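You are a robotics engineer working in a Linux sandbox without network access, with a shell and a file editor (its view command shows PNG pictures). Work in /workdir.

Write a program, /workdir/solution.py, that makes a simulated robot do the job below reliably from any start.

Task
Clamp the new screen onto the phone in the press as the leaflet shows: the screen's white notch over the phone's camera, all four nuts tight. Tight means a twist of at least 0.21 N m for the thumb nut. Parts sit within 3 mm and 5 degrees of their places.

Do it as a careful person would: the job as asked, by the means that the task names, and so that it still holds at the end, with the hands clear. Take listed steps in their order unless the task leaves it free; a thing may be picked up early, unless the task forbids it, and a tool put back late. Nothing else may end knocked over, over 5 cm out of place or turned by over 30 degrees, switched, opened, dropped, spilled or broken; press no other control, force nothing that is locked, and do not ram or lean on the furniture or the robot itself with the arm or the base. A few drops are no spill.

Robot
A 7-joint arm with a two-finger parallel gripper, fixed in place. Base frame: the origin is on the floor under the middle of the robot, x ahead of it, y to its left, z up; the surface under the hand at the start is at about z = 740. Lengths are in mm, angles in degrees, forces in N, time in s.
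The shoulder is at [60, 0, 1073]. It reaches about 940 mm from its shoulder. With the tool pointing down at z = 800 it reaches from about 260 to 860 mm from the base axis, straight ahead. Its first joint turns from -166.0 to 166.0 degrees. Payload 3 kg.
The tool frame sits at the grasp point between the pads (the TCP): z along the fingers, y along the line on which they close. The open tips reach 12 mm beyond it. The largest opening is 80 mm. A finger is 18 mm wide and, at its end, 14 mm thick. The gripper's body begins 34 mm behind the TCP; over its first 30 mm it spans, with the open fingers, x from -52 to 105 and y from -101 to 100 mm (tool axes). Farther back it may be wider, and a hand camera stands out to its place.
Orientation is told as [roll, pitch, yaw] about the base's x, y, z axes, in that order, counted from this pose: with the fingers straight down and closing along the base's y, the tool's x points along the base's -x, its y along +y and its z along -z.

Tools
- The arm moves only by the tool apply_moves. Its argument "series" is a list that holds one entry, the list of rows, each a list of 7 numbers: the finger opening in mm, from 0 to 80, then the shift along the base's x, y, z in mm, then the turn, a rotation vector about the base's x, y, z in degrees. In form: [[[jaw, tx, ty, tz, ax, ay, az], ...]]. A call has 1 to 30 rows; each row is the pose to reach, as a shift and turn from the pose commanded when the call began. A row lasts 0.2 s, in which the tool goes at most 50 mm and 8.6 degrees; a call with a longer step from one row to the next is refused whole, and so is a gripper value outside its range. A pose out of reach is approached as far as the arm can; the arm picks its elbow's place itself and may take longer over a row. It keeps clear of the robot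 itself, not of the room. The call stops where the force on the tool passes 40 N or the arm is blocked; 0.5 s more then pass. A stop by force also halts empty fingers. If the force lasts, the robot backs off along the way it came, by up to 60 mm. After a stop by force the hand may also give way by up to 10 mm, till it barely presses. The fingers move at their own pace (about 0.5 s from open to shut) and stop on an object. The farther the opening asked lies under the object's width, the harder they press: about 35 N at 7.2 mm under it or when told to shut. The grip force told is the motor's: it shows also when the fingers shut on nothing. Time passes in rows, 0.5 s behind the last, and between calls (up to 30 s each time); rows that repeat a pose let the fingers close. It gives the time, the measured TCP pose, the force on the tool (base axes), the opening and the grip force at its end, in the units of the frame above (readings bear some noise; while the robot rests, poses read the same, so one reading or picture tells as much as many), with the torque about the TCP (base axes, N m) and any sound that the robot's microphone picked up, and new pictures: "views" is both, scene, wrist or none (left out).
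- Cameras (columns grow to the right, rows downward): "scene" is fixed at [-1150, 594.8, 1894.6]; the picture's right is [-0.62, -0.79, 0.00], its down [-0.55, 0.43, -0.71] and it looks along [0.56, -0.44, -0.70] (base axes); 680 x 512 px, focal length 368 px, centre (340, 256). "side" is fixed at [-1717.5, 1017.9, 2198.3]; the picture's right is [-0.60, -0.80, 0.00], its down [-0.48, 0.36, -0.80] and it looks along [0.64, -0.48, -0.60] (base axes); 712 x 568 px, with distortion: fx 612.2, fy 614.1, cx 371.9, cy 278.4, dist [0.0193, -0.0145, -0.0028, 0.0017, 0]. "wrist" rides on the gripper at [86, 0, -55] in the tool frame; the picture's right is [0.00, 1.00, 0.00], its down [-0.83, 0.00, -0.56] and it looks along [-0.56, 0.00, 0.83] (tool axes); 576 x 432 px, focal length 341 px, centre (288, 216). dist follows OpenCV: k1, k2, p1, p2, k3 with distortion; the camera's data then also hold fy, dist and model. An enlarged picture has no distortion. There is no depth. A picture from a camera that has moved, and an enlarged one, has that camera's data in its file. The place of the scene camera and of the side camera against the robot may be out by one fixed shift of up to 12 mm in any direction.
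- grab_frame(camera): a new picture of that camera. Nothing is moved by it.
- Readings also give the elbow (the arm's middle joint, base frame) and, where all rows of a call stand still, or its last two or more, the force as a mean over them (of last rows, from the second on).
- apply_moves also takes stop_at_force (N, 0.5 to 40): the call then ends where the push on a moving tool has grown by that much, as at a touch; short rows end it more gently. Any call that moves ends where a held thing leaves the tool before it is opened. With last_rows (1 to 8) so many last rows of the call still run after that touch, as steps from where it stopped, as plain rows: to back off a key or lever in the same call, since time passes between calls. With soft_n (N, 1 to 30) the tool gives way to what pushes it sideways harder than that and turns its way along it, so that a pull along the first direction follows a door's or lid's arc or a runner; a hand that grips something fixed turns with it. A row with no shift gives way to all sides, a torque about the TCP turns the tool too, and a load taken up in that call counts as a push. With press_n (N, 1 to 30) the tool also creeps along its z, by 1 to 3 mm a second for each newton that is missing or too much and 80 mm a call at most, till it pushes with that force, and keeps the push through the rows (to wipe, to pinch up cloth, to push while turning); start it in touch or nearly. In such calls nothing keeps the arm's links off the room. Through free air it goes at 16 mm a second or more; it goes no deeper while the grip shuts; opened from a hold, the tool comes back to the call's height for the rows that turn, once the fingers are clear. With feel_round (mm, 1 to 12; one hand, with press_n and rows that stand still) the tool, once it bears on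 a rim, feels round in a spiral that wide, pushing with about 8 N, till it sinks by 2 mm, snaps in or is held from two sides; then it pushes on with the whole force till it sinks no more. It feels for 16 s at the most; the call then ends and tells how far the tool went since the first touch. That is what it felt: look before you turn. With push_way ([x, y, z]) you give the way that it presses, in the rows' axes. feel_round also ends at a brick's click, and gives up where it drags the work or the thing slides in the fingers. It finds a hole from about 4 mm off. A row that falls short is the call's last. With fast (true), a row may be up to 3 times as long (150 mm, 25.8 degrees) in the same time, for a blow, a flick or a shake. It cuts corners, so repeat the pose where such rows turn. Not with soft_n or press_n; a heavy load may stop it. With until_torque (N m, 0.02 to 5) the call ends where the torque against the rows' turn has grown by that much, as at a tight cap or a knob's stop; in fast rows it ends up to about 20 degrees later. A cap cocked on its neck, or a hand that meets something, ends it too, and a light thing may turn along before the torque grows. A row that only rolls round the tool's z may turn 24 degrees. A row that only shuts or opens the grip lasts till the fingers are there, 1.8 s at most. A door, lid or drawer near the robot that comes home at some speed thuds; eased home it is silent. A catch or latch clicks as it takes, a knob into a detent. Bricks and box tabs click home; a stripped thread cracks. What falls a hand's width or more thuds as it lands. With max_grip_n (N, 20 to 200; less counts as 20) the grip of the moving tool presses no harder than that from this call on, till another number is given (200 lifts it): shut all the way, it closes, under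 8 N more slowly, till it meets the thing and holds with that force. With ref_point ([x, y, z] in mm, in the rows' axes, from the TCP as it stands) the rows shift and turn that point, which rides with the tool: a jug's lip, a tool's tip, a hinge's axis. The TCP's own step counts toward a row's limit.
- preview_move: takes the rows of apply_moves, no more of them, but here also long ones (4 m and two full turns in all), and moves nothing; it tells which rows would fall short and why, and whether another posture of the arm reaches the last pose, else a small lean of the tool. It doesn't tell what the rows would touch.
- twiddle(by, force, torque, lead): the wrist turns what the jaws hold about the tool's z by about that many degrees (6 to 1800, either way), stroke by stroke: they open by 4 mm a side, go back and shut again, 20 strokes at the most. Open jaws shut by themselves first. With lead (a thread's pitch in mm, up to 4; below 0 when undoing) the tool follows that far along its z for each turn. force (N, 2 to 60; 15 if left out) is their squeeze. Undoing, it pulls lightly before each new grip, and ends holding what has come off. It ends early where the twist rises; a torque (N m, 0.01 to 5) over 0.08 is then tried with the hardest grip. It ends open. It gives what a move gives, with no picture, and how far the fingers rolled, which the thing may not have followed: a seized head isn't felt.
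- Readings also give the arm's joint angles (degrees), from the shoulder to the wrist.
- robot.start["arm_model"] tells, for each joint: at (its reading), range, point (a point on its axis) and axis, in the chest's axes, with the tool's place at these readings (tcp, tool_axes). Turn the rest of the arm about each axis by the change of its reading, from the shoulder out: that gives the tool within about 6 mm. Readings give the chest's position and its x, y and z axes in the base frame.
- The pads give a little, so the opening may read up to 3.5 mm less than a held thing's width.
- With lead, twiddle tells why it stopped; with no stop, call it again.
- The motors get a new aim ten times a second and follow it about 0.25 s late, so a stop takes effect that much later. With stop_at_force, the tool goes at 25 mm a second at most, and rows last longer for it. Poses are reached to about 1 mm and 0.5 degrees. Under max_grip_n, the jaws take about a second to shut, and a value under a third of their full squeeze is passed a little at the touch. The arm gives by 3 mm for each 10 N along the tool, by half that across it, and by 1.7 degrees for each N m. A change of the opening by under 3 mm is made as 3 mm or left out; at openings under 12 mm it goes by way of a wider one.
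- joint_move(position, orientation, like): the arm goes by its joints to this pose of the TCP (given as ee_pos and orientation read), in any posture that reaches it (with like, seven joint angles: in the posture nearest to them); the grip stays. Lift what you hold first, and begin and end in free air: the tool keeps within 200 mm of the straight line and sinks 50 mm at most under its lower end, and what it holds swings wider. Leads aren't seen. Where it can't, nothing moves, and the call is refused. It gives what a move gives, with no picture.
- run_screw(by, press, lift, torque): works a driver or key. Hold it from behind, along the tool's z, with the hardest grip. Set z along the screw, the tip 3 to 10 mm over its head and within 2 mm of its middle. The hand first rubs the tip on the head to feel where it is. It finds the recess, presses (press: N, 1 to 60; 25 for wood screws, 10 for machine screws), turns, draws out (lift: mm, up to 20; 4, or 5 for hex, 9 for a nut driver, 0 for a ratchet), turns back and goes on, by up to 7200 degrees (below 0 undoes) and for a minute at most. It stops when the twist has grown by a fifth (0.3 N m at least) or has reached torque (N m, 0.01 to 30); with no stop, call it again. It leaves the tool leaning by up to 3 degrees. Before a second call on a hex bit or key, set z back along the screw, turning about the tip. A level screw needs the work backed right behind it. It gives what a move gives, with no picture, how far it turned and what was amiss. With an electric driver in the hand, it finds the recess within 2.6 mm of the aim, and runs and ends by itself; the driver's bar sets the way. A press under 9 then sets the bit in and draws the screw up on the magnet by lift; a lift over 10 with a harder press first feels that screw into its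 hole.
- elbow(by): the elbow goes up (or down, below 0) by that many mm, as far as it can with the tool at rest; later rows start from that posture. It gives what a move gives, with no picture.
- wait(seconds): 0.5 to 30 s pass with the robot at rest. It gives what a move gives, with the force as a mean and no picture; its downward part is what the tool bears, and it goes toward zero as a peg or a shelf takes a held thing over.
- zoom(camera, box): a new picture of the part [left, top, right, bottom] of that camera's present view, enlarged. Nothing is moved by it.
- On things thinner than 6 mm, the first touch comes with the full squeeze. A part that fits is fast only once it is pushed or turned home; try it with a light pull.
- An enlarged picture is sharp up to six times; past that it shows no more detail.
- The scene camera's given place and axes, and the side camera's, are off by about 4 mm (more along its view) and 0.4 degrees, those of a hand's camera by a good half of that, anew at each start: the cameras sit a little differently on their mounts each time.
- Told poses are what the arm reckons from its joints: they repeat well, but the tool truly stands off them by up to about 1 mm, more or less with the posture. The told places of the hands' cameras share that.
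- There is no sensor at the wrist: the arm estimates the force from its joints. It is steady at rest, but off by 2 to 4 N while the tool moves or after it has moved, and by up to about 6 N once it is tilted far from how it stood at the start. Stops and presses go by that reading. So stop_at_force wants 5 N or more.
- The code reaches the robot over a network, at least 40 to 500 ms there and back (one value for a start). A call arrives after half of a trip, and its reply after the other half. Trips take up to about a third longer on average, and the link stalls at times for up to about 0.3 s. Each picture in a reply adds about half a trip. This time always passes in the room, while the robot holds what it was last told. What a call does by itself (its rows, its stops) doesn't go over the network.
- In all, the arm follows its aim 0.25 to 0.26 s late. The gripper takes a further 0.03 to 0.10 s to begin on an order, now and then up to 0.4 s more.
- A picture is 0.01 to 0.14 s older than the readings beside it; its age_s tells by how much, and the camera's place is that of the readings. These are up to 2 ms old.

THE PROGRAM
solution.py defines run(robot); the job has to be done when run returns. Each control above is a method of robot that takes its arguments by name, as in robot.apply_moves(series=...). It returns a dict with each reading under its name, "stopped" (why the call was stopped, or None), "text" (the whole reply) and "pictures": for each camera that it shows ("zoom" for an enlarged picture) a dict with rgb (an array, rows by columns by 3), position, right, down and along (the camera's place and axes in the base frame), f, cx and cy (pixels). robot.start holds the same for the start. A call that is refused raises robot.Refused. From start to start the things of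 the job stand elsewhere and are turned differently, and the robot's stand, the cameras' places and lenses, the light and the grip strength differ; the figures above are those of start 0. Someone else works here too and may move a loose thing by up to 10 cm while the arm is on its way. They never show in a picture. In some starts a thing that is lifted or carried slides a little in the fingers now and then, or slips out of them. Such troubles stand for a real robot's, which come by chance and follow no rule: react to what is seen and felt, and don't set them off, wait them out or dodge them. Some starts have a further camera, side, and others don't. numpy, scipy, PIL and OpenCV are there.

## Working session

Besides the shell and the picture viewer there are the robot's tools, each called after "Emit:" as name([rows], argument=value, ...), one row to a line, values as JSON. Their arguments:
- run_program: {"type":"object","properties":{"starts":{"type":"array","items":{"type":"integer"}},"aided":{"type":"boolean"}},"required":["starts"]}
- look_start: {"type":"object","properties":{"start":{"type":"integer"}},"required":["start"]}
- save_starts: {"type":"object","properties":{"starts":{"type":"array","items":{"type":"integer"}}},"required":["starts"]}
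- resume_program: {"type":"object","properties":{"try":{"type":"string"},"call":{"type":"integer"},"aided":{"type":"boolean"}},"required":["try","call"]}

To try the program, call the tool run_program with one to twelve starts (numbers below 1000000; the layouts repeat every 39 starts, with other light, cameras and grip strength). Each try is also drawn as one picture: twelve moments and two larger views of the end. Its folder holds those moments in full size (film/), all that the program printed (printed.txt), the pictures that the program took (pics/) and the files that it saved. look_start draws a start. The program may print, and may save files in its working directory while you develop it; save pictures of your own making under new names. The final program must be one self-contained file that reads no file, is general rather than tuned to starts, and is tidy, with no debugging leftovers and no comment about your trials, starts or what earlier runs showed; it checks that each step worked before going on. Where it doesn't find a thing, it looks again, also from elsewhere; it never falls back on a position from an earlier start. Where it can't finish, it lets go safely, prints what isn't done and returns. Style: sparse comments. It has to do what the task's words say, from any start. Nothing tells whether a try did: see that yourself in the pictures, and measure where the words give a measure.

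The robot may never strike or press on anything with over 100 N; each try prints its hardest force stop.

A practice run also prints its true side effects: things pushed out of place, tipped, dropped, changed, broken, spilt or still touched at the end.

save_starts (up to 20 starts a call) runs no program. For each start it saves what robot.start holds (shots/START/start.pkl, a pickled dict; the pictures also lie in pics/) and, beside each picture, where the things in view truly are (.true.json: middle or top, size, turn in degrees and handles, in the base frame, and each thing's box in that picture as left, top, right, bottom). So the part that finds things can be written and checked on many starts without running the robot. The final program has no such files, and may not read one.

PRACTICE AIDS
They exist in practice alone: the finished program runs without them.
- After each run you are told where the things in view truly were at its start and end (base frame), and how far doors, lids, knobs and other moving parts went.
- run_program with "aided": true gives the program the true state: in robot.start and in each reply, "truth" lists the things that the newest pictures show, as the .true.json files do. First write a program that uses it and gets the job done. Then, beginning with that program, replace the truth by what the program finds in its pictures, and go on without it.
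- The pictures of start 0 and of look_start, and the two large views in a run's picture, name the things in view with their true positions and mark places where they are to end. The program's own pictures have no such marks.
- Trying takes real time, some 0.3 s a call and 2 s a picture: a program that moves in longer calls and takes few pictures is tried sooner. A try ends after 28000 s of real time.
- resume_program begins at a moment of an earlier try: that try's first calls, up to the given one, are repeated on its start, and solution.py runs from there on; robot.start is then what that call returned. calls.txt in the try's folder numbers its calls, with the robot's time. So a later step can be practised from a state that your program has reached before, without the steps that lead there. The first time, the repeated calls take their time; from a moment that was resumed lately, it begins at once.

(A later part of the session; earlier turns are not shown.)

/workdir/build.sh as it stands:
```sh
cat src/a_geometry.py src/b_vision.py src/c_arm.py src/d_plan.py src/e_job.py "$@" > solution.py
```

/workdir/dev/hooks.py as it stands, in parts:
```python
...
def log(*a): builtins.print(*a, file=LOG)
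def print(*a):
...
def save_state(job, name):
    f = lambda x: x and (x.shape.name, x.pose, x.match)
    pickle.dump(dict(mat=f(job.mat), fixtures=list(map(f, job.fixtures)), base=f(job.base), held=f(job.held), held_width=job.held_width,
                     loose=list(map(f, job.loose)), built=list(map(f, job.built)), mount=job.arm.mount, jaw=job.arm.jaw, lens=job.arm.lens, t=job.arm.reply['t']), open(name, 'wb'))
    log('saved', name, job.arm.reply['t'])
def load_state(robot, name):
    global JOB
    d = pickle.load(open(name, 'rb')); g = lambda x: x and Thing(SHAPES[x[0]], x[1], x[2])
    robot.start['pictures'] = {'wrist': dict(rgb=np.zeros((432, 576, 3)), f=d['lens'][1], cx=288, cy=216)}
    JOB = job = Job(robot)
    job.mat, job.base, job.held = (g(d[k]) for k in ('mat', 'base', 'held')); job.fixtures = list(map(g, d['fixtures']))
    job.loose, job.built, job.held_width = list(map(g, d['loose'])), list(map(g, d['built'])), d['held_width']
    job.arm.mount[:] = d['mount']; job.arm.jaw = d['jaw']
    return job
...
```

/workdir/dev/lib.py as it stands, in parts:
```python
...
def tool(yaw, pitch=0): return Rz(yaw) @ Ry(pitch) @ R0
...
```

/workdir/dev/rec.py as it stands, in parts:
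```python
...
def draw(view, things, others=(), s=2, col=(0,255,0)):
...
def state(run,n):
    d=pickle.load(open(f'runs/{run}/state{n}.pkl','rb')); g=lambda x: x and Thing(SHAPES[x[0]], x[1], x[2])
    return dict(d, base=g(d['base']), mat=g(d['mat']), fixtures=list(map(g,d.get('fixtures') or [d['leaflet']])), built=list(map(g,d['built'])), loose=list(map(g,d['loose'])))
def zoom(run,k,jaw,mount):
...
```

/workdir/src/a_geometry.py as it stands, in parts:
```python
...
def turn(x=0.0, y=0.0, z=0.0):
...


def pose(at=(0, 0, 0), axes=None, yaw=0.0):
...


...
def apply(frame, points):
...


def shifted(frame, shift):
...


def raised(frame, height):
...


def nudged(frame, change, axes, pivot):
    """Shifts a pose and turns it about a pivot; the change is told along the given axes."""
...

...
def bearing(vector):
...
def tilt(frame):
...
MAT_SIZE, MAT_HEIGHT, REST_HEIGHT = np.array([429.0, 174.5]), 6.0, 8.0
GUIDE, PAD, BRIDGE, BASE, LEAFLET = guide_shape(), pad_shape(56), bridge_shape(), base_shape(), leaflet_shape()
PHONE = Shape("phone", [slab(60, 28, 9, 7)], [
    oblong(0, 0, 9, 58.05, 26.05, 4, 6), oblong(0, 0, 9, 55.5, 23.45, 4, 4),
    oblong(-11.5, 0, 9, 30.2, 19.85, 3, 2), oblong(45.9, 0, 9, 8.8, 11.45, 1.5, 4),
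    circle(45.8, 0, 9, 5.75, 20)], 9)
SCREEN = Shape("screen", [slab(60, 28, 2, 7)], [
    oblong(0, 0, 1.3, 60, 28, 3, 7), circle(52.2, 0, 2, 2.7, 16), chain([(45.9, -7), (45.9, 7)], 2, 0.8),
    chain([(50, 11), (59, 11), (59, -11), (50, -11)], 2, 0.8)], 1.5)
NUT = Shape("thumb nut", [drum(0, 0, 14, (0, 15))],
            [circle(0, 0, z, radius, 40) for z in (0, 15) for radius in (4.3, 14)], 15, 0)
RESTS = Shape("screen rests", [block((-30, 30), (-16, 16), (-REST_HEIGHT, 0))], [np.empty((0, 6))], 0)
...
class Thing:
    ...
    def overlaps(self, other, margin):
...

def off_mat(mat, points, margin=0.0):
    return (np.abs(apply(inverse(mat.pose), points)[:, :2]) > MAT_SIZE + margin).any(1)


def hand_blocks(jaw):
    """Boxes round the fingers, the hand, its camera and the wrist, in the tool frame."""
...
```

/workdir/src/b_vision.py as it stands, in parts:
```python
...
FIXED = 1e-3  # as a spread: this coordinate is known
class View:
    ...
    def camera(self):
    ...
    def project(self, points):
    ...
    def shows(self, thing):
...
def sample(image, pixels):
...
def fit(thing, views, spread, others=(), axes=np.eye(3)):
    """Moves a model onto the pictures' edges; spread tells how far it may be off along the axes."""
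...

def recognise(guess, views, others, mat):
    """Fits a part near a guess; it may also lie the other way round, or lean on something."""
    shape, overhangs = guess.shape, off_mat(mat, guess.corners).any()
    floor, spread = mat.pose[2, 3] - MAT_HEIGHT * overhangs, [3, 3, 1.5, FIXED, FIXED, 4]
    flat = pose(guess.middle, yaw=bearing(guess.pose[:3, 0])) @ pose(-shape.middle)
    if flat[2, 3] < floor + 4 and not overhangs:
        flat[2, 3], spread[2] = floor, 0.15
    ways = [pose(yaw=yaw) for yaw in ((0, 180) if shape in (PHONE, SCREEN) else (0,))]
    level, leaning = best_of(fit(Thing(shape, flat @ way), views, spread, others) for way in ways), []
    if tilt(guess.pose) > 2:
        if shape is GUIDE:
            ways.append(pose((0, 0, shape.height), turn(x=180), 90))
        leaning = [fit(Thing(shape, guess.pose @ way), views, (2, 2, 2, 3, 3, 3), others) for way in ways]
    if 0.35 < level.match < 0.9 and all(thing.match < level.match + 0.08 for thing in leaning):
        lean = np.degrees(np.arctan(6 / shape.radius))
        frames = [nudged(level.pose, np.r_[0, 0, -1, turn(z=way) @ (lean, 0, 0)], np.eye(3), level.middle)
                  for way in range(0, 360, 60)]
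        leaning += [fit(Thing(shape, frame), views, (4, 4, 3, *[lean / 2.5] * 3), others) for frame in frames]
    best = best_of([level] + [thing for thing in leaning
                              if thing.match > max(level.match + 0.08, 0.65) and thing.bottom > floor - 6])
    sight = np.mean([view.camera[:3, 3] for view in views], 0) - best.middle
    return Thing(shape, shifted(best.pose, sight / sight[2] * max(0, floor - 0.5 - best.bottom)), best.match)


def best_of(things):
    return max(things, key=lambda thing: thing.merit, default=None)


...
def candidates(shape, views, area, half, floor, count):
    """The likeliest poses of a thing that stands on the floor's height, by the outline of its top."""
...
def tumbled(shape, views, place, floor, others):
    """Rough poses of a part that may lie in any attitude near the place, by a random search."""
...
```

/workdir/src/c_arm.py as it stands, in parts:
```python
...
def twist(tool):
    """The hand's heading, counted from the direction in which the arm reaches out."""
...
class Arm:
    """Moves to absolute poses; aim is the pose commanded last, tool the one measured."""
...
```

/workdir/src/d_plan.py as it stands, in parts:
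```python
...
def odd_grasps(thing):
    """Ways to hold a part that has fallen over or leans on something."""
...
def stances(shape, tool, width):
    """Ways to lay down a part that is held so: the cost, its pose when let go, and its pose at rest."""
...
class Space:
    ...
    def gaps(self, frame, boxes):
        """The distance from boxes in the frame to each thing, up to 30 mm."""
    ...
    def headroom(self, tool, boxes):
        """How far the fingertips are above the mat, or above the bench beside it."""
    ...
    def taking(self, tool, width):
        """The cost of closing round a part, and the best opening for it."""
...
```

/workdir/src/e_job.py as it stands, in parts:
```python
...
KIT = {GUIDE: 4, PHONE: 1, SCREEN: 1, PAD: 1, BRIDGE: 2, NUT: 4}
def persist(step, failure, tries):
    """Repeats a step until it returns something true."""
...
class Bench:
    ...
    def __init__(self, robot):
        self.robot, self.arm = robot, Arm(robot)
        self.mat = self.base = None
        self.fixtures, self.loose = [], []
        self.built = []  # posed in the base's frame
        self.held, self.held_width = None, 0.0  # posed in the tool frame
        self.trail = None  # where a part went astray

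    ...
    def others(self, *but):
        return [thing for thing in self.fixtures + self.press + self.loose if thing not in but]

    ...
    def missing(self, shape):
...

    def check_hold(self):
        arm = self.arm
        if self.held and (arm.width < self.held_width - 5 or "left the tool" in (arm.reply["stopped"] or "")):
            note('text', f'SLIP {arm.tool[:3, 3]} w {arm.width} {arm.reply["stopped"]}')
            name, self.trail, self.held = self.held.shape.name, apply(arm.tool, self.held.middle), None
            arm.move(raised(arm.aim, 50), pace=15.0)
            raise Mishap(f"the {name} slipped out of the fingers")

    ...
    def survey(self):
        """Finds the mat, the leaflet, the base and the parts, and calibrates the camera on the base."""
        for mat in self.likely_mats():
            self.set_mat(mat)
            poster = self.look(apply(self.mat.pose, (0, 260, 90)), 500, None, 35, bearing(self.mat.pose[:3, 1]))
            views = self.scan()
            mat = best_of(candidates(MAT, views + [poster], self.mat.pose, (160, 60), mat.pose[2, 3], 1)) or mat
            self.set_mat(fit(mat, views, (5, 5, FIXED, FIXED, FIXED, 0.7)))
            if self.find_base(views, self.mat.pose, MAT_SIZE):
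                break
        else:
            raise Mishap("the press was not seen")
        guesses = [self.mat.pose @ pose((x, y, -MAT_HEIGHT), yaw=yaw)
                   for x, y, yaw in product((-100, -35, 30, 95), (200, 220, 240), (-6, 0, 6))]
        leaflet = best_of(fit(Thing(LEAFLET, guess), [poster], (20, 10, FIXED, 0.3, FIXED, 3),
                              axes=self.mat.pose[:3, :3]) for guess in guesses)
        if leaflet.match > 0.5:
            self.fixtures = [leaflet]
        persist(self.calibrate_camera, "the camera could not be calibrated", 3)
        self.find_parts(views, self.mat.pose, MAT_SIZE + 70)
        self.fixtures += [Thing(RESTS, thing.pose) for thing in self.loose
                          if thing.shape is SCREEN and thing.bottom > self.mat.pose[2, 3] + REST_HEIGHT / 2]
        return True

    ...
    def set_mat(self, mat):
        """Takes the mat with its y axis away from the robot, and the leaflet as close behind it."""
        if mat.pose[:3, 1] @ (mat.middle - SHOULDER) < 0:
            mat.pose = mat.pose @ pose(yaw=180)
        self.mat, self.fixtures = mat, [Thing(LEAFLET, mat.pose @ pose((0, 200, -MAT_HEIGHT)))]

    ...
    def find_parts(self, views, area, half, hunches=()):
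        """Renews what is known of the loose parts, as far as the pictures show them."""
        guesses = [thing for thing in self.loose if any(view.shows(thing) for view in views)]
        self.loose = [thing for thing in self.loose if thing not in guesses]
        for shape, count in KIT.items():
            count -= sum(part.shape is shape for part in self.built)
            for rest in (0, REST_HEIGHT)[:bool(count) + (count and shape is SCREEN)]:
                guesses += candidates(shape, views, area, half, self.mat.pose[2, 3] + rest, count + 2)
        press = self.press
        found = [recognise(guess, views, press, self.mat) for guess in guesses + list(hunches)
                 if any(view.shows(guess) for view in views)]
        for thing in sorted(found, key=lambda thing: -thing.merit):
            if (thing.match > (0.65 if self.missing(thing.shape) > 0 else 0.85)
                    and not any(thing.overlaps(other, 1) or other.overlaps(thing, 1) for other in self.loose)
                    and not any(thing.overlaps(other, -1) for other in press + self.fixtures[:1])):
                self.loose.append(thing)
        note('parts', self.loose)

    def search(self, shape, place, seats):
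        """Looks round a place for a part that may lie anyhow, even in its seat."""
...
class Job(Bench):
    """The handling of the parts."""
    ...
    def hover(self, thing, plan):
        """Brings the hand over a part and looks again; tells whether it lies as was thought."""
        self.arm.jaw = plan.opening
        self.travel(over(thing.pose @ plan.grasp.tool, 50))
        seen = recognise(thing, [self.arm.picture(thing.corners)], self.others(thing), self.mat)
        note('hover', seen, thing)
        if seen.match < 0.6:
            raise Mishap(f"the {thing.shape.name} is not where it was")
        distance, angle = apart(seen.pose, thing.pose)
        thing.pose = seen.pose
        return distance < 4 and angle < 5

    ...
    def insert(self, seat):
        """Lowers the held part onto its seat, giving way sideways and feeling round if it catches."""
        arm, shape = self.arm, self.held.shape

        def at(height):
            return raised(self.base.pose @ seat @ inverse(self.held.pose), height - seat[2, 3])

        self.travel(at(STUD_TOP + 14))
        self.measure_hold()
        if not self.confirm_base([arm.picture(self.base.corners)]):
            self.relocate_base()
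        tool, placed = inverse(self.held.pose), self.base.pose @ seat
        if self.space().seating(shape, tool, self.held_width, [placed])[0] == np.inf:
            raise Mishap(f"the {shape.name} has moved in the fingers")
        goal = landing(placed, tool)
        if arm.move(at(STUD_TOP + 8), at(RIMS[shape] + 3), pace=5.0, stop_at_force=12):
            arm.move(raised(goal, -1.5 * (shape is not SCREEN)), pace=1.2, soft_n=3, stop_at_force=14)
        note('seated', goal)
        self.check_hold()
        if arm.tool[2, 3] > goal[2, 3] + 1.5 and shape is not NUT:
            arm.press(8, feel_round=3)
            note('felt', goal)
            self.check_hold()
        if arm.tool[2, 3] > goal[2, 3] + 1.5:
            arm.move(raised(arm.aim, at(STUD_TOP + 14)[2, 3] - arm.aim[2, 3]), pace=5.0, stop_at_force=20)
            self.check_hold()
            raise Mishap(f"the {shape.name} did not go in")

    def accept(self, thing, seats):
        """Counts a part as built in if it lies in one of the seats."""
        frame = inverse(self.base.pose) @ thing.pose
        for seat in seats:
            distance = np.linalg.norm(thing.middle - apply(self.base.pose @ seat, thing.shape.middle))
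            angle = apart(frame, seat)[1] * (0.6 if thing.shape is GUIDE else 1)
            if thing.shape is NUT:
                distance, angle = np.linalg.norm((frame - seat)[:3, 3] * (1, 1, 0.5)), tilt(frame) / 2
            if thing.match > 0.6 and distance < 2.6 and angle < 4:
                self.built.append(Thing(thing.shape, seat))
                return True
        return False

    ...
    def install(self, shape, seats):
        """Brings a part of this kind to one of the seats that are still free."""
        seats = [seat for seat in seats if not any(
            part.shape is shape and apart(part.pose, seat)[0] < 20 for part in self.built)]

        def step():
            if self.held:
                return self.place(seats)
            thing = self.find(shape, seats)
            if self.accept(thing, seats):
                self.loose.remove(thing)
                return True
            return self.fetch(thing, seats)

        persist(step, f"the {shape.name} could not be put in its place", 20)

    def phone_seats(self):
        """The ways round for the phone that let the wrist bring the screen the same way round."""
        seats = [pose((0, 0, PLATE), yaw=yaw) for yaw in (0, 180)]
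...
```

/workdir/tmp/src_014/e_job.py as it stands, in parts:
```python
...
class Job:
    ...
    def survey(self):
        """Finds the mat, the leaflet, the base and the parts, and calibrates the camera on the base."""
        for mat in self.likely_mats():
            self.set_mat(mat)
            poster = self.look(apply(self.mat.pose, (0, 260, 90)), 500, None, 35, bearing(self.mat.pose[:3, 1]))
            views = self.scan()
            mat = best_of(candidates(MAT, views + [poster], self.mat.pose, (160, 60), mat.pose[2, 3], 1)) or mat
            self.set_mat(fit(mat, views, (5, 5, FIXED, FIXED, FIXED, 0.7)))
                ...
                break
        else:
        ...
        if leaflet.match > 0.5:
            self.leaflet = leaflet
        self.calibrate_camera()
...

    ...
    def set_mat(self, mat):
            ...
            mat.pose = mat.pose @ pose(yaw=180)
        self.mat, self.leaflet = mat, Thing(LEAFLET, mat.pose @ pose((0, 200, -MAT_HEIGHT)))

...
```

```bash
cd /workdir && c() { cut -c1-${1:-210}; }; echo "--15"; sed -n '/137.9 SLIP/,/saved state3/p' runs/018_start15/log.txt | sed -E 's/(nut|bridge|pad|phone|screen)\[[^]]*\][0-9.\/]+ ?//g' | c; echo "--22"; sed -n 92,102p runs/018_start22/log.txt | c; echo "--24"; sed -n '/saved state4/,/saved state5/p' runs/018_start24/log.txt | sed -E 's/(nut|bridge|pad|guide|screen)\[[^]]*\][0-9.\/]+ ?//g' | c 170 | head -16; echo "--2"; sed -n '/saved state4/,/287.6/p' runs/018_start2/log.txt | sed -E 's/(nut|bridge|pad|guide|screen)\[[^]]*\][0-9.\/]+ ?//g' | c 170 | head -8;  grep -B4 -A1 "441.9" runs/018_start2/log.txt | c
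```

```text
--15
137.9 SLIP [585.  148.6 831.9] w 0.0 stopped in row 20: the held thing left the tool; the commanded pose is now the measured one
!! Trying again: the corner guide slipped out of the fingers.
154.3 parts: guide[578, 219, 756]0.87/91 guide[578, 219, 756]0.86/90 guide[578, 219, 756]0.84/89
154.3 parts: guide[451, 525, 757]0.95/16 guide[578, 219, 756]0.87/90
154.3 PLAN corner guide cost inf
154.3 DRAW [-64.99 -26.     0.  ] tilt 180 cost 51.8
174.4   pressed: off [ 1.05 -0.29 12.08] [ 0.02 -0.32 -0.31] F [0.5, -1.1, 4.6] w 0.0 14.4 q7 8.5 
179.1   drawn: off [-64.75 -25.99   1.48] [-0.11 -0.26 -0.31] F [0.5, -0.6, 0.7] w 0.0 14.2 q7 9.8 
183.3 parts: guide[451, 525, 757]0.95/16 
!! Trying again: the corner guide was not seen where it had been.
196.0 parts: guide[578, 219, 756]0.89/91 guide[578, 219, 756]0.88/91 guide[578, 219, 756]0.88/91
196.0 parts: guide[451, 525, 757]0.95/16 guide[578, 219, 756]0.88/91
196.0 PLAN corner guide cost inf
196.0 DRAW [-64.97 -26.05   0.  ] tilt 180 cost 51.8
216.1   pressed: off [-0.04 -0.17 12.93] [-0.02 -0.22  0.15] F [-1.4, -0.6, 4.8] w 0.0 16.6 q7 -1.2 
220.5   drawn: off [-64.64 -25.97   3.33] [0.19 0.07 0.15] F [1.8, 1.6, -0.3] w 0.0 17.2 q7 -1.7 
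224.7 parts: guide[451, 525, 757]0.95/16 
!! Trying again: the corner guide was not seen where it had been.
237.8 parts: guide[578, 219, 756]0.87/90 guide[578, 219, 756]0.86/90 guide[578, 219, 756]0.85/90
237.8 parts: guide[451, 525, 757]0.95/16 guide[578, 219, 756]0.85/90
237.8 PLAN corner guide cost inf
237.8 DRAW [-64.99 -26.01   0.  ] tilt 180 cost 51.8
257.5   pressed: off [ 0.64  0.43 12.68] [-0.15 -0.17  0.18] F [-0.8, -0.1, 5.1] w 0.0 17.8 q7 -10.5 
261.9   drawn: off [-64.76 -25.77   0.38] [-0.04  0.09  0.08] F [1.5, 0.2, 0.8] w 0.0 18.0 q7 -12.0 
266.3 parts: guide[451, 525, 757]0.95/16 
!! Trying again: the corner guide was not seen where it had been.
279.6 parts: guide[551, 202, 760]0.82/90 guide[551, 202, 760]0.78/90 guide[551, 202, 760]0.77/90
279.6 parts: guide[451, 525, 757]0.95/16 guide[551, 202, 760]0.83/90
279.6 PLAN corner guide cost 25.8 tips [0.   8.4  9.38] pitch 72 tilt 18 open 40 twist 91 wd 460
291.9   hover: match 0.94 at [550.75 202.19 760.48] moved [0.13 0.09 0.34] [ 0.2   0.18 -0.45] err [ 0.75 -0.81  1.48] yaw -158 tilt 90 #38
297.2   down: off [0.06 0.17 0.42] [ 0.13 -0.03 -0.05] F [1.2, -1.0, 1.0] w 39.9 0.1 q7 -130.5 
298.4   gripped: off [0.06 0.17 0.42] [ 0.13 -0.03 -0.05] F [1.3, -1.1, 0.9] w 25.5 22.7 q7 -130.5 
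299.8   park: match 1.00 at [568.98 221.13 756.83] moved [0. 0. 0.] [0. 0. 0.]  #38
305.2   held: match 0.99 at [568.54 219.43 786.8 ] moved [-0.03 -1.51 -0.11] [-0.05  0.37 -0.59] err [ 0.54 -0.57  0.8 ] yaw 119 tilt 24 #39
315.2 parts: guide[451, 525, 757]0.95/16 guide[573, 222, 757]0.97
315.2 PLAN corner guide cost 1.4 tips [0.  6.5 5. ] pitch 0 tilt 0 open 40 twist 6 wd 476
319.8   hover: match 0.94 at [573.62 222.17 756.98] moved [ 0.37 -0.15  0.13] [-0.    0.    0.65] err [ 0.62 -0.83  0.98] yaw 120 tilt 0 #41
324.8   down: off [ 0.1  -0.1  -0.08] [-0.01  0.22  0.04] F [-0.3, -1.5, 2.6] w 39.9 0.1 q7 -35.8 
326.0   gripped: off [ 0.2  -0.2  -0.18] [-0.01  0.22  0.04] F [-0.2, -1.7, 3.0] w 25.8 23.0 q7 -35.8 
332.0   held: match 0.88 at [562.13  23.51 824.57] moved [ 0.98 -0.57  0.06] [-0.08  0.32 -0.01] err [ 1.13 -0.49  0.57] yaw 169 tilt 0 #42
332.0   base: match 0.92 at [600.46  78.1  774.03] moved [-0.48 -0.25  0.4 ] [-0.    0.    0.09] err [ 0.46 -0.9   1.03] yaw 79 tilt 0 #43
338.9   seated: off [ 0.45  0.24 -0.17] [0.29 0.15 0.18] F [0.5, -1.2, 4.6] w 25.8 22.4 q7 -104.1 
343.2   check: match 0.98 at [561.63  23.97 769.09] moved [0.27 0.29 0.05] [ 0.15 -0.19  0.13] err [ 0.63 -1.03  1.09] yaw 170 tilt 0 #44
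saved state3.pkl 343.2
--22
395.1   check: match 0.99 at [248.9  557.51 776.59] moved [-0.19  0.09  0.91] [-0.01 -0.11 -0.12] err [ 0.9  -1.49  2.59] yaw 72 tilt 0 #55
saved state9.pkl 395.1
400.0 parts: screen[133, 689, 748]0.98 pad[583, 569, 752]0.87/11 nut[563, 339, 755]1.00/3 nut[454, 297, 755]0.99 nut[459, 177, 755]0.98 nut[541, 192, 749]0.96
400.0 PLAN thumb nut cost 0.9 tips [0.  0.  2.5] pitch 0 tilt 0 open 42 twist 19 wd 419
405.6   hover: match 0.98 at [454.11 297.46 754.73] moved [0.38 0.24 0.06] [ 0.  0. -0.] err [ 0.11 -0.54  1.73] yaw -152 tilt 0 #57
411.3   down: off [-0.01 -0.26 -0.03] [ 0.14  0.03 -0.09] F [1.1, 2.1, -1.3] w 42.0 0.1 q7 -5.9 
412.6   gripped: off [ 0.09 -0.26 -0.03] [ 0.14  0.03 -0.09] F [1.2, 2.1, -1.3] w 25.9 21.0 q7 -5.9 
423.4   held: match 0.79 at [225.96 619.55 823.07] moved [ 0.26 -0.4   0.34] [-0.12  0.04 -0.  ] err [-0.04 -0.45  1.07] yaw -115 tilt 0 #58
423.4   base: match 0.89 at [256.82 582.16 774.6 ] moved [-0.33  0.03 -0.07] [ 0.   -0.   -0.14] err [-0.18 -0.84  1.6 ] yaw 72 tilt 0 #59
428.1   seated: off [0.   0.19 0.26] [-0.22 -0.17 -0.02] F [0.1, -2.5, 0.8] w 25.7 21.1 q7 -1.2 
446.0 ee_pos: [224.7, 620.9, 812.1] | orientation: [0.0, 0.0, -28.5] | torque: [0.06, 0.09, 0.01] | gripper_width: 40.6 | stops so far: 1, the hardest at 40 N | fingers rolled: 300.0 | strokes: 3
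--24
saved state4.pkl 200.8
204.0 parts: phone[332, 806, 750]0.93
204.0 PLAN phone cost inf
204.0 DRAW [-52.54 -46.26   0.  ] tilt 156 cost 5.6
219.1   pressed: off [ 0.39 -0.18  0.12] [0.15 0.14 0.42] F [-2.1, -4.1, 5.5] w 0.0 18.3 q7 2.4 
223.6   drawn: off [-50.11 -45.38   0.22] [0.53 0.01 0.42] F [3.1, 2.1, 3.5] w 0.0 18.3 q7 7.8 
228.1 parts: phone[292, 772, 750]0.93
228.1 PLAN phone cost inf
228.1 DRAW [-14.57 -13.7    0.  ] tilt 164 cost 4.2
245.0   pressed: off [-0.13  0.11  0.3 ] [ 0.   -0.   -0.04] F [-1.7, -2.3, 6.1] w 0.0 16.6 q7 4.7 
247.1   drawn: off [-12.23 -12.49  -0.  ] [ 0.16 -0.15 -0.17] F [2.0, 1.6, 5.5] w 0.0 17.2 q7 6.2 
251.4 parts: phone[289, 768, 750]0.93
251.4 PLAN phone cost inf
251.4 DRAW [-7.27 -6.87  0.  ] tilt 172 cost 4.4
267.9   pressed: off [ 0.01 -0.12 -0.02] [-0.07  0.12 -0.18] F [-1.5, -2.2, 6.2] w 0.0 15.8 q7 4.1 
269.4   drawn: off [-6.09 -5.92  0.18] [ 0.1  -0.03 -0.1 ] F [2.7, 1.6, 4.2] w 0.0 16.1 q7 4.8 
--2
saved state4.pkl 228.4
233.5 parts: 
!! Trying again: the phone was not seen where it had been.
250.0 parts: phone[185, 790, 752]0.94 phone[185, 791, 751]0.85/3 phone[186, 790, 750]0.83/5
250.0 parts: phone[185, 790, 752]0.94
250.0 PLAN phone cost 6.9 tips [0.   0.   5.45] pitch 8 tilt 8 open 70 twist -24 wd 694
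271.4   hover: match 1.00 at [185.39 789.67 752.03] moved [-0.02 -0.51 -0.17] [ 0.   -0.    0.05] err [-0.61 -0.33  2.03] yaw 57 tilt 0 #37
277.3   down: off [-0.09  0.13 -0.47] [ 0.03 -0.14 -0.12] F [-1.1, 1.6, 1.5] w 70.1 0.2 q7 25.7 
409.2   gripped: off [ 0.03  0.44 -0.06] [-0.07  0.08 -0.18] F [-2.8, 0.3, 1.7] w 52.8 40.2 q7 -31.3 
417.6   held: match 1.00 at [414.61 499.45 820.74] moved [-0.82 -0.48  0.49] [0.57 0.   0.02] err [-1.39 -0.55  1.74] yaw 169 tilt 0 #53
417.6   base: match 0.91 at [415.08 499.29 773.59] moved [-0.53 -0.66 -0.47] [-0.   -0.    0.03] err [-0.92  0.29  0.59] yaw 169 tilt 0 #54
424.7   seated: off [-0.17  0.2   1.56] [ 0.37  0.05 -0.1 ] F [-1.8, 0.8, 3.1] w 52.6 39.7 q7 48.4 
441.9   felt: off [-0.27 -0.    1.46] [ 0.25 -0.55 -1.9 ] F [-9.2, 0.3, 7.7] w 52.6 39.6 q7 51.2 
447.1   check: match 0.99 at [415.48 499.06 775.38] moved [ 0.4  -0.23  0.79] [ 0.13 -0.43 -1.04] err [-1.52  0.06  1.38] yaw 168 tilt 0 #55
```

```bash
cd /workdir && cat > dev/st.py <<'E'
import re,glob,sys,collections,numpy as np
np.set_printoptions(precision=1,suppress=True,linewidth=200)
D=collections.defaultdict(list)
for f in sorted(g for a in sys.argv[1:] for g in glob.glob(f'runs/{a}_*/log.txt')):
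    shape=None
    for l in open(f):
        m=re.match(r'\S+ PLAN (.*) cost',l)
        if m: shape=m.group(1).split()[-1]
        m=re.search(r'(seated): off \[(.*?)\].* F \[(.*?)\]',l)
        if m: D[shape,'seated z'].append(float(m.group(2).split()[2]))
        m=re.search(r'(hover|held|check|base|nut): match (\S+) at \[.*?\] moved \[(.*?)\]',l)
        if m:
            D[shape,m.group(1)].append(float(m.group(2)))
            if m.group(1)=='check': D[shape,'check d'].append(np.linalg.norm(np.array(m.group(3).split(),float)))
for k in sorted(D,key=str):
    v=np.sort(D[k]); print(k,len(v),' '.join(f'{x:.2f}' for x in (v[:3].tolist()+[np.median(v)]+v[-3:].tolist())))
E
python3 dev/st.py 018
cat > dev/v3.py <<'E'
exec(open('dev/rec.py').read())
run='018_start2'; st=state(run,4); base=st['base']
press=[base]+[Thing(p.shape,base.pose@p.pose) for p in st['built']]
g=[t for t in st['loose'] if t.shape is PHONE][0]; v=zoom(run,33,80,st['mount'])
print(g.middle,g.match,v.shows(g),v.project(g.corners)[0].round().tolist()); r=recognise(g,[v],press,st['mat']); print(r.middle,r.match)
cv2.imwrite('tmp/m.png',draw(v,[r],s=1.5))
E
python3 dev/v3.py
```

```text
('bridge', 'base') 20 0.84 0.89 0.89 0.92 0.96 0.96 0.96
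('bridge', 'check d') 20 0.31 0.41 0.43 0.77 1.30 1.36 1.49
('bridge', 'check') 20 0.93 0.93 0.95 0.99 1.00 1.00 1.00
('bridge', 'held') 20 0.96 0.97 0.97 0.98 1.00 1.00 1.00
('bridge', 'hover') 29 0.85 0.89 0.93 0.98 0.99 0.99 0.99
('bridge', 'seated z') 20 -0.98 -0.87 -0.74 -0.46 -0.14 -0.05 0.10
('guide', 'base') 48 0.76 0.77 0.79 0.93 0.98 0.98 0.99
('guide', 'check d') 48 0.17 0.18 0.26 0.58 0.88 0.89 0.90
('guide', 'check') 48 0.91 0.93 0.93 0.96 0.99 0.99 1.00
('guide', 'held') 51 0.79 0.80 0.81 0.90 0.95 0.96 0.99
('guide', 'hover') 58 0.00 0.00 0.00 0.95 0.96 0.98 0.98
('guide', 'seated z') 48 -0.59 -0.52 -0.49 -0.04 8.62 8.74 8.79
('nut', 'base') 100 0.78 0.81 0.84 0.93 0.99 0.99 0.99
('nut', 'check d') 10 0.88 0.92 0.94 1.17 1.30 1.38 1.87
('nut', 'check') 10 0.82 0.85 0.86 0.86 0.88 0.91 0.93
('nut', 'held') 10 0.78 0.79 0.82 0.83 0.85 0.85 0.86
('nut', 'hover') 12 0.93 0.95 0.95 0.97 0.99 0.99 1.00
('nut', 'nut') 90 0.74 0.75 0.76 0.85 0.91 0.91 0.92
('nut', 'seated z') 10 -0.55 -0.47 -0.41 -0.10 0.07 0.25 0.26
('pad', 'base') 10 0.72 0.85 0.85 0.87 0.92 0.95 0.96
('pad', 'check d') 10 0.42 0.43 0.48 0.72 0.91 1.20 1.21
('pad', 'check') 10 0.99 0.99 0.99 1.00 1.00 1.00 1.00
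('pad', 'held') 10 0.95 0.96 0.97 0.99 1.00 1.00 1.00
('pad', 'hover') 10 0.99 1.00 1.00 1.00 1.00 1.00 1.00
('pad', 'seated z') 10 -0.16 0.07 0.07 0.40 1.07 1.23 1.56
('phone', 'base') 12 0.82 0.82 0.84 0.89 0.90 0.90 0.95
('phone', 'check d') 11 0.30 0.67 0.68 0.73 0.97 1.57 1.65
('phone', 'check') 11 0.99 0.99 0.99 0.99 1.00 1.00 1.00
('phone', 'held') 13 1.00 1.00 1.00 1.00 1.00 1.00 1.00
('phone', 'hover') 15 0.98 1.00 1.00 1.00 1.00 1.00 1.00
('phone', 'seated z') 12 -0.59 -0.36 -0.32 0.30 0.83 0.86 32.50
('screen', 'base') 10 0.75 0.75 0.83 0.86 0.90 0.95 0.96
('screen', 'check d') 10 0.40 0.50 0.53 0.64 0.96 1.08 1.16
('screen', 'check') 10 0.99 0.99 0.99 1.00 1.00 1.00 1.00
('screen', 'held') 10 0.98 0.99 0.99 1.00 1.00 1.00 1.00
('screen', 'hover') 16 0.79 0.87 0.89 0.97 1.00 1.00 1.00
('screen', 'seated z') 10 -0.40 -0.28 -0.24 -0.15 0.03 0.09 0.32
[185.26 790.74 751.07] 0.9586776859504132 True [[297.0, 140.0], [297.0, 145.0], [356.0, 174.0], [358.0, 180.0], [228.0, 245.0], [226.0, 251.0], [280.0, 268.0], [280.0, 274.0]]
[185.18 790.26 751.75] 0.8636363636363636
```

View /workdir/tmp/m.png

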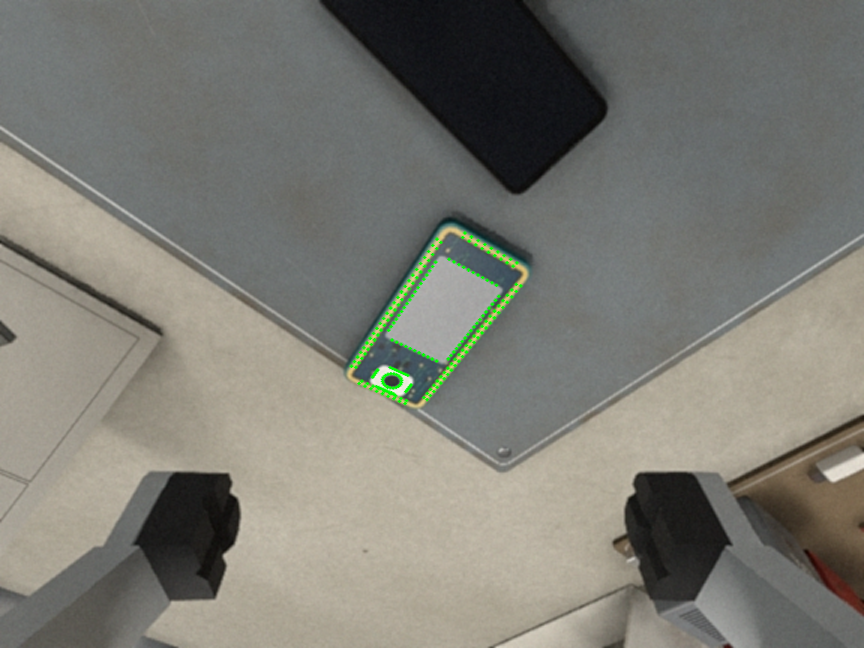

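```bash
cd /workdir && grep "^233.5 parts\|^250.0 parts" runs/018_start2/log.txt | cut -c1-420; python3 - <<'E'
import re,glob
for f in sorted(glob.glob('runs/018_*/log.txt')):
    P=[l for l in open(f) if ' parts:' in l]
    print(f[9:16],[ (len(l.split('parts:')[1].split(']'))-1) for l in P])
E
```

```text
233.5 parts: bridge[395, 251, 763]0.96 bridge[233, 379, 763]0.95 pad[631, 243, 752]0.94 nut[518, 104, 754]0.93 nut[516, 405, 756]0.91/8 nut[547, 355, 754]0.89 nut[618, 341, 754]0.84 screen[166, 656, 755]0.98 screen[168, 660, 748]0.95 screen[182, 787, 753]0.87/4
250.0 parts: phone[185, 790, 752]0.94 phone[185, 791, 751]0.85/3 phone[186, 790, 750]0.83/5
250.0 parts: bridge[395, 251, 763]0.96 bridge[233, 379, 763]0.95 pad[631, 243, 752]0.94 nut[518, 104, 754]0.93 nut[516, 405, 756]0.91/8 nut[547, 355, 754]0.89 nut[618, 341, 754]0.84 screen[166, 656, 755]0.98 screen[168, 660, 748]0.95 phone[185, 790, 752]0.94
start0/ [13, 13, 14, 13, 12, 11, 10, 10]
start1/ [13, 14, 14, 13, 13, 12, 11, 10, 9, 3, 9]
start13 [13, 13, 13, 12, 11, 10, 3, 9, 3, 9, 9, 8, 7, 6, 5]
start15 [13, 13, 12, 11, 3, 11, 10, 3, 11, 10, 3, 11, 10, 3, 11, 11, 10, 10, 9, 8, 7, 6, 5]
start16 [14, 13, 14, 13, 12, 10, 9, 3, 9, 3, 9, 3, 9, 9, 9, 8, 7, 6, 5, 4]
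start19 [13, 13, 12, 11, 10, 9, 8, 7, 6, 5, 4]
start2/ [13, 13, 13, 13, 12, 11, 10, 3, 10, 3, 10, 8, 7, 6, 5, 4]
start22 [13, 13, 12, 11, 10, 9, 9, 9, 8, 7, 6]
start23 [13, 13, 12, 11, 11, 10, 9, 9, 8, 7, 6, 3, 6, 5, 1, 5]
start24 [13, 13, 12, 11, 11, 10, 10, 10, 10, 10, 9, 8, 7, 6]
start5/ [13, 13, 13, 12, 11, 10, 9, 9, 8, 7, 6, 5]
start9/ [13, 13, 12, 12, 11, 11, 10, 10, 9, 8, 7, 5, 4]
```

```bash
cd /workdir && python3 - <<'E'
def sub(f, a, b):
    s=open(f).read(); assert s.count(a)==1,(f,a,s.count(a)); open(f,'w').write(s.replace(a,b))
def between(f, a, b, new):
    s=open(f).read(); i=s.index(a); j=s.index(b,i); open(f,'w').write(s[:i]+new+s[j:])
between('src/b_vision.py','def recognise(','def best_of(','''def recognise(guess, views, others, floor, even):
    """Fits a part near a guess; it may also lie the other way round or, on an uneven floor, lean."""
    shape, spread = guess.shape, [3, 3, 1.5, FIXED, FIXED, 4]
    flat = pose(guess.middle, yaw=bearing(guess.pose[:3, 0])) @ pose(-shape.middle)
    if even and flat[2, 3] < floor + 4:
        flat[2, 3], spread[2] = floor, 0.15
    ways = [pose(yaw=yaw) for yaw in ((0, 180) if shape in (PHONE, SCREEN) else (0,))]
    level, leaning = best_of(fit(Thing(shape, flat @ way), views, spread, others) for way in ways), []
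    if tilt(guess.pose) > 2:
        if shape is GUIDE:
            ways.append(pose((0, 0, shape.height), turn(x=180), 90))
        leaning = [fit(Thing(shape, guess.pose @ way), views, (2, 2, 2, 3, 3, 3), others) for way in ways]
    if not even and 0.35 < level.match < 0.92 and all(thing.match < level.match + 0.06 for thing in leaning):
        lean = np.degrees(np.arctan(MAT_HEIGHT / shape.radius))
        frames = [nudged(level.pose, np.r_[0, 0, -1, turn(z=way) @ (lean, 0, 0)], np.eye(3), level.middle)
                  for way in range(0, 360, 60)]
        leaning += [fit(Thing(shape, frame), views, (4, 4, 3, *[lean / 2.5] * 3), others) for frame in frames]
    best = best_of([level] + [thing for thing in leaning
                              if thing.match > max(level.match + 0.06, 0.65) and thing.bottom > floor - 6])
    sight = np.mean([view.camera[:3, 3] for view in views], 0) - best.middle
    return Thing(shape, shifted(best.pose, sight / sight[2] * max(0, floor - 0.5 - best.bottom)),
                 best.match * (best.match > 0.55 and genuine(best, views)))


def genuine(thing, views):
    """Tells whether a part has its kind's colour; the screen has to be told from the phone by its plain face."""
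    if thing.shape is SCREEN:
        frames = [thing.pose @ pose((0, 0, SCREEN.height - PHONE.height), yaw=yaw) for yaw in (0, 180)]
        return all(fit(Thing(PHONE, frame), views, (2, 2, 2, 1, 1, 1)).match < 0.75 for frame in frames)
    if thing.shape.colour is None:
        return True
    points = apply(thing.pose, np.vstack([(solid + solid.mean(0)) / 2 for solid in thing.shape.solids]))
    return any(thing.shape.colour(*sample(view.rgb, view.project(points)[0][None])[0].T.astype(float)).mean() > 0.4
               for view in views)


''')
f='src/e_job.py'
sub(f,'''    def check_hold(self):''','''    def floor_under(self, thing):
        """The height of what a part lies on, and whether that is even."""
        top = self.mat.pose[2, 3]
        if off_mat(self.mat, thing.corners).any():
            return top - MAT_HEIGHT, False
        on_rests = thing.shape is SCREEN and self.rests and np.hypot(*(thing.middle - self.rests.middle)[:2]) < 12
        return top + (REST_HEIGHT if on_rests else 0), True

    def check_hold(self):''')
sub(f,"self.mat = self.base = None\n        self.fixtures, self.loose = [], []","self.mat = self.leaflet = self.rests = self.base = None\n        self.loose = []")
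sub(f,"return [thing for thing in self.fixtures + self.press + self.loose if thing not in but]","return [thing for thing in [self.leaflet, self.rests] + self.press + self.loose if thing and thing not in but]")
sub(f,"self.fixtures = [leaflet]","self.leaflet = leaflet")
sub(f,'''        self.fixtures += [Thing(RESTS, thing.pose) for thing in self.loose
                          if thing.shape is SCREEN and thing.bottom > self.mat.pose[2, 3] + REST_HEIGHT / 2]
''','''        for thing in self.loose:
            if thing.shape is SCREEN and abs(thing.bottom - self.mat.pose[2, 3] - REST_HEIGHT) < 4:
                self.rests = Thing(RESTS, raised(thing.pose, self.mat.pose[2, 3] + REST_HEIGHT - thing.bottom))
''')
sub(f,"self.mat, self.fixtures = mat, [Thing(LEAFLET, mat.pose @ pose((0, 200, -MAT_HEIGHT)))]","self.mat, self.leaflet = mat, Thing(LEAFLET, mat.pose @ pose((0, 200, -MAT_HEIGHT)))")
between(f,'''        for shape, count in KIT.items():
            count -=''',"        note('parts', self.loose)",'''        for shape, rest in [(shape, 0) for shape in KIT] + [(SCREEN, REST_HEIGHT)]:
            count = KIT[shape] - sum(part.shape is shape for part in self.built)
            if count:
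                guesses += candidates(shape, views, area, half, self.mat.pose[2, 3] + rest, count + 2)
        press = self.press
        found = [recognise(guess, views, press, *self.floor_under(guess)) for guess in guesses + list(hunches)
                 if any(view.shows(guess) for view in views)]
        found.sort(key=lambda thing: -thing.merit)
        for spare, thing in product((False, True), found):
            wanted = self.missing(thing.shape) > 0 and thing.match > 0.65
            if ((wanted or spare and thing.match > 0.85 and not off_mat(self.mat, [thing.middle], 20).any())
                    and not any(thing.clashes(other) for other in self.loose)
                    and not any(thing.overlaps(other, -1) for other in press + [self.leaflet])):
                self.loose.append(thing)
''')
sub(f,"self.others(thing), self.mat)","self.others(thing), *self.floor_under(thing))")
sub('src/a_geometry.py','''

def off_mat(''','''
    def clashes(self, other):
        twin = self.shape is other.shape and np.linalg.norm(self.middle - other.middle) < 12
        return twin or self.overlaps(other, 1) or other.overlaps(self, 1)


def off_mat(''')
sub(f,"if thing.match > 0.6 and distance < 2.6 and angle < 4:\n                self.built.append(Thing(thing.shape, seat))\n",
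 "if thing.match > 0.68 and distance < 2.6 and angle < 4:\n                self.built.append(Thing(thing.shape, seat))\n")
sub(f,'''        persist(step, f"the {shape.name} could not be put in its place", 20)
''','''        persist(step, f"the {shape.name} could not be put in its place", 20)
        if sum(part.shape is shape for part in self.built) == KIT[shape]:
            self.loose = [thing for thing in self.loose if thing.shape is not shape]
''')
sub(f,"if arm.tool[2, 3] > goal[2, 3] + 1.5 and shape is not NUT:","if arm.tool[2, 3] > goal[2, 3] + 2.2 and shape is not NUT:")
sub(f,"if arm.tool[2, 3] > goal[2, 3] + 1.5:","if arm.tool[2, 3] > goal[2, 3] + 2.2:")
f='dev/hooks.py'
sub(f,"fixtures=list(map(f, job.fixtures)),","leaflet=f(job.leaflet), rests=f(job.rests),")
sub(f,"job.fixtures = list(map(g, d['fixtures']))","job.leaflet, job.rests = map(g, d['fixtures'] if 'fixtures' in d else (d['leaflet'], d['rests']))")
open(f,'a').write('''
_note = Arm.note
def anote(self, reply, aim=None):
    s = reply.get('stopped') or ''
    if s and 'twist' not in s: log(f"{reply['t']}     stop: {s[:110]}", reply['ee_pos'], reply['force'])
    for l in reply.get('text', '').split('\\n'):
        if l.startswith('sound') or 'heard' in l: log(f"{reply['t']}     {l[:150]}")
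    _note(self, reply, aim)
Arm.note = anote
''')
sub('dev/rec.py',"fixtures=list(map(g,d.get('fixtures') or [d['leaflet']])),","fixtures=[g(x) for x in d.get('fixtures') or [d['leaflet'],d.get('rests')] if x],")
E
cat > dev/v4.py <<'E'
exec(open('dev/rec.py').read())
def note(*a): pass
def job_of(run,n):
    st=state(run,n); job=Job.__new__(Job)
    job.mat,job.base,job.built,job.loose,job.held=st['mat'],st['base'],st['built'],st['loose'],None
    job.leaflet,job.rests=(st['fixtures']+[None])[:2]
    return job,st
if __name__=='__main__':
  job,st=job_of('018_start15',2)
  V=[zoom('018_start15',k,80,st['mount']) for k in (23,24,25)]
  job.loose=[t for t in job.loose if t.shape is not GUIDE]
  G=tumbled(GUIDE,V,np.array([585,148,820]),746.8,job.others()); g=best_of(fit(x,V,(2,2,2,3,3,3)) for x in G)
  print(g.middle,g.match,g.pose[:3,:3],g.bottom,genuine(g,V))
  space=job.space()
  for gr in odd_grasps(g):
    w=g.pose@gr.tool; p=min((x[0] for x in stances(GUIDE,gr.tool,gr.width)),default=np.inf); b=hand_blocks(gr.width+8)
    if gr.width==20 and round(gr.cost-1-(180-tilt(w))/20,2)<.3: print(round(180-tilt(w)),round(twist(w)),round(p,1),space.taking(w,gr.width),round(space.headroom(w,b),1),space.gaps(w,b[:5]).min().round(1))
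  cv2.imwrite('tmp/m.png',np.hstack([draw(v,[g],s=1) for v in V[:2]]))
E
python3 dev/v4.py
```

```text
[578.3  219.21 756.31] 0.870026525198939 [[ 0.53 -0.52  0.66]
 [ 0.47 -0.47 -0.75]
 [ 0.7   0.71 -0.01]] 747.0199969775014 True
63 200 26.2 (inf, 0) 6.3 12.9
54 199 31.7 (inf, 0) 5.9 0.0
45 199 inf (inf, 0) 5.7 0.0
36 199 inf (inf, 0) 5.8 0.0
27 199 inf (8.405411566764613, 34) 6.3 5.5
18 199 inf (6.284582808404705, 34) 7.1 22.3
9 199 inf (6.276023094214385, 34) 8.1 22.6
1 199 inf (6.268040125180377, 34) 9.4 23.0
9 199 inf (6.260068095615293, 34) 8.2 20.6
18 199 inf (6.251543999243, 34) 7.1 18.4
27 199 inf (6.241797887201028, 34) 6.3 16.6
36 198 inf (6.24997650273617, 34) 5.9 11.4
45 198 inf (inf, 0) 5.7 0.0
54 198 inf (inf, 0) 5.8 0.0
63 198 inf (inf, 0) 6.3 0.0
63 18 26.2 (inf, 0) 6.3 0.0
54 18 31.7 (inf, 0) 5.8 0.0
45 18 inf (inf, 0) 5.7 0.0
36 18 inf (inf, 0) 5.9 11.4
27 19 inf (0.8667805771399117, 34) 6.3 16.6
18 19 inf (0.8662871031124703, 34) 7.1 18.4
9 19 inf (0.8658555032961512, 34) 8.2 20.6
1 19 inf (0.8654518562295648, 34) 9.4 23.0
9 19 inf (0.8650476552658177, 34) 8.1 22.6
18 19 inf (0.8646142520156749, 34) 7.1 22.3
27 19 inf (0.8641172279932515, 34) 6.3 22.2
36 19 inf (0.8635078379684522, 34) 5.8 17.6
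45 19 inf (1.7802247588555489, 34) 5.7 7.7
54 19 inf (inf, 0) 5.9 1.1
63 20 inf (inf, 0) 6.3 0.0
```

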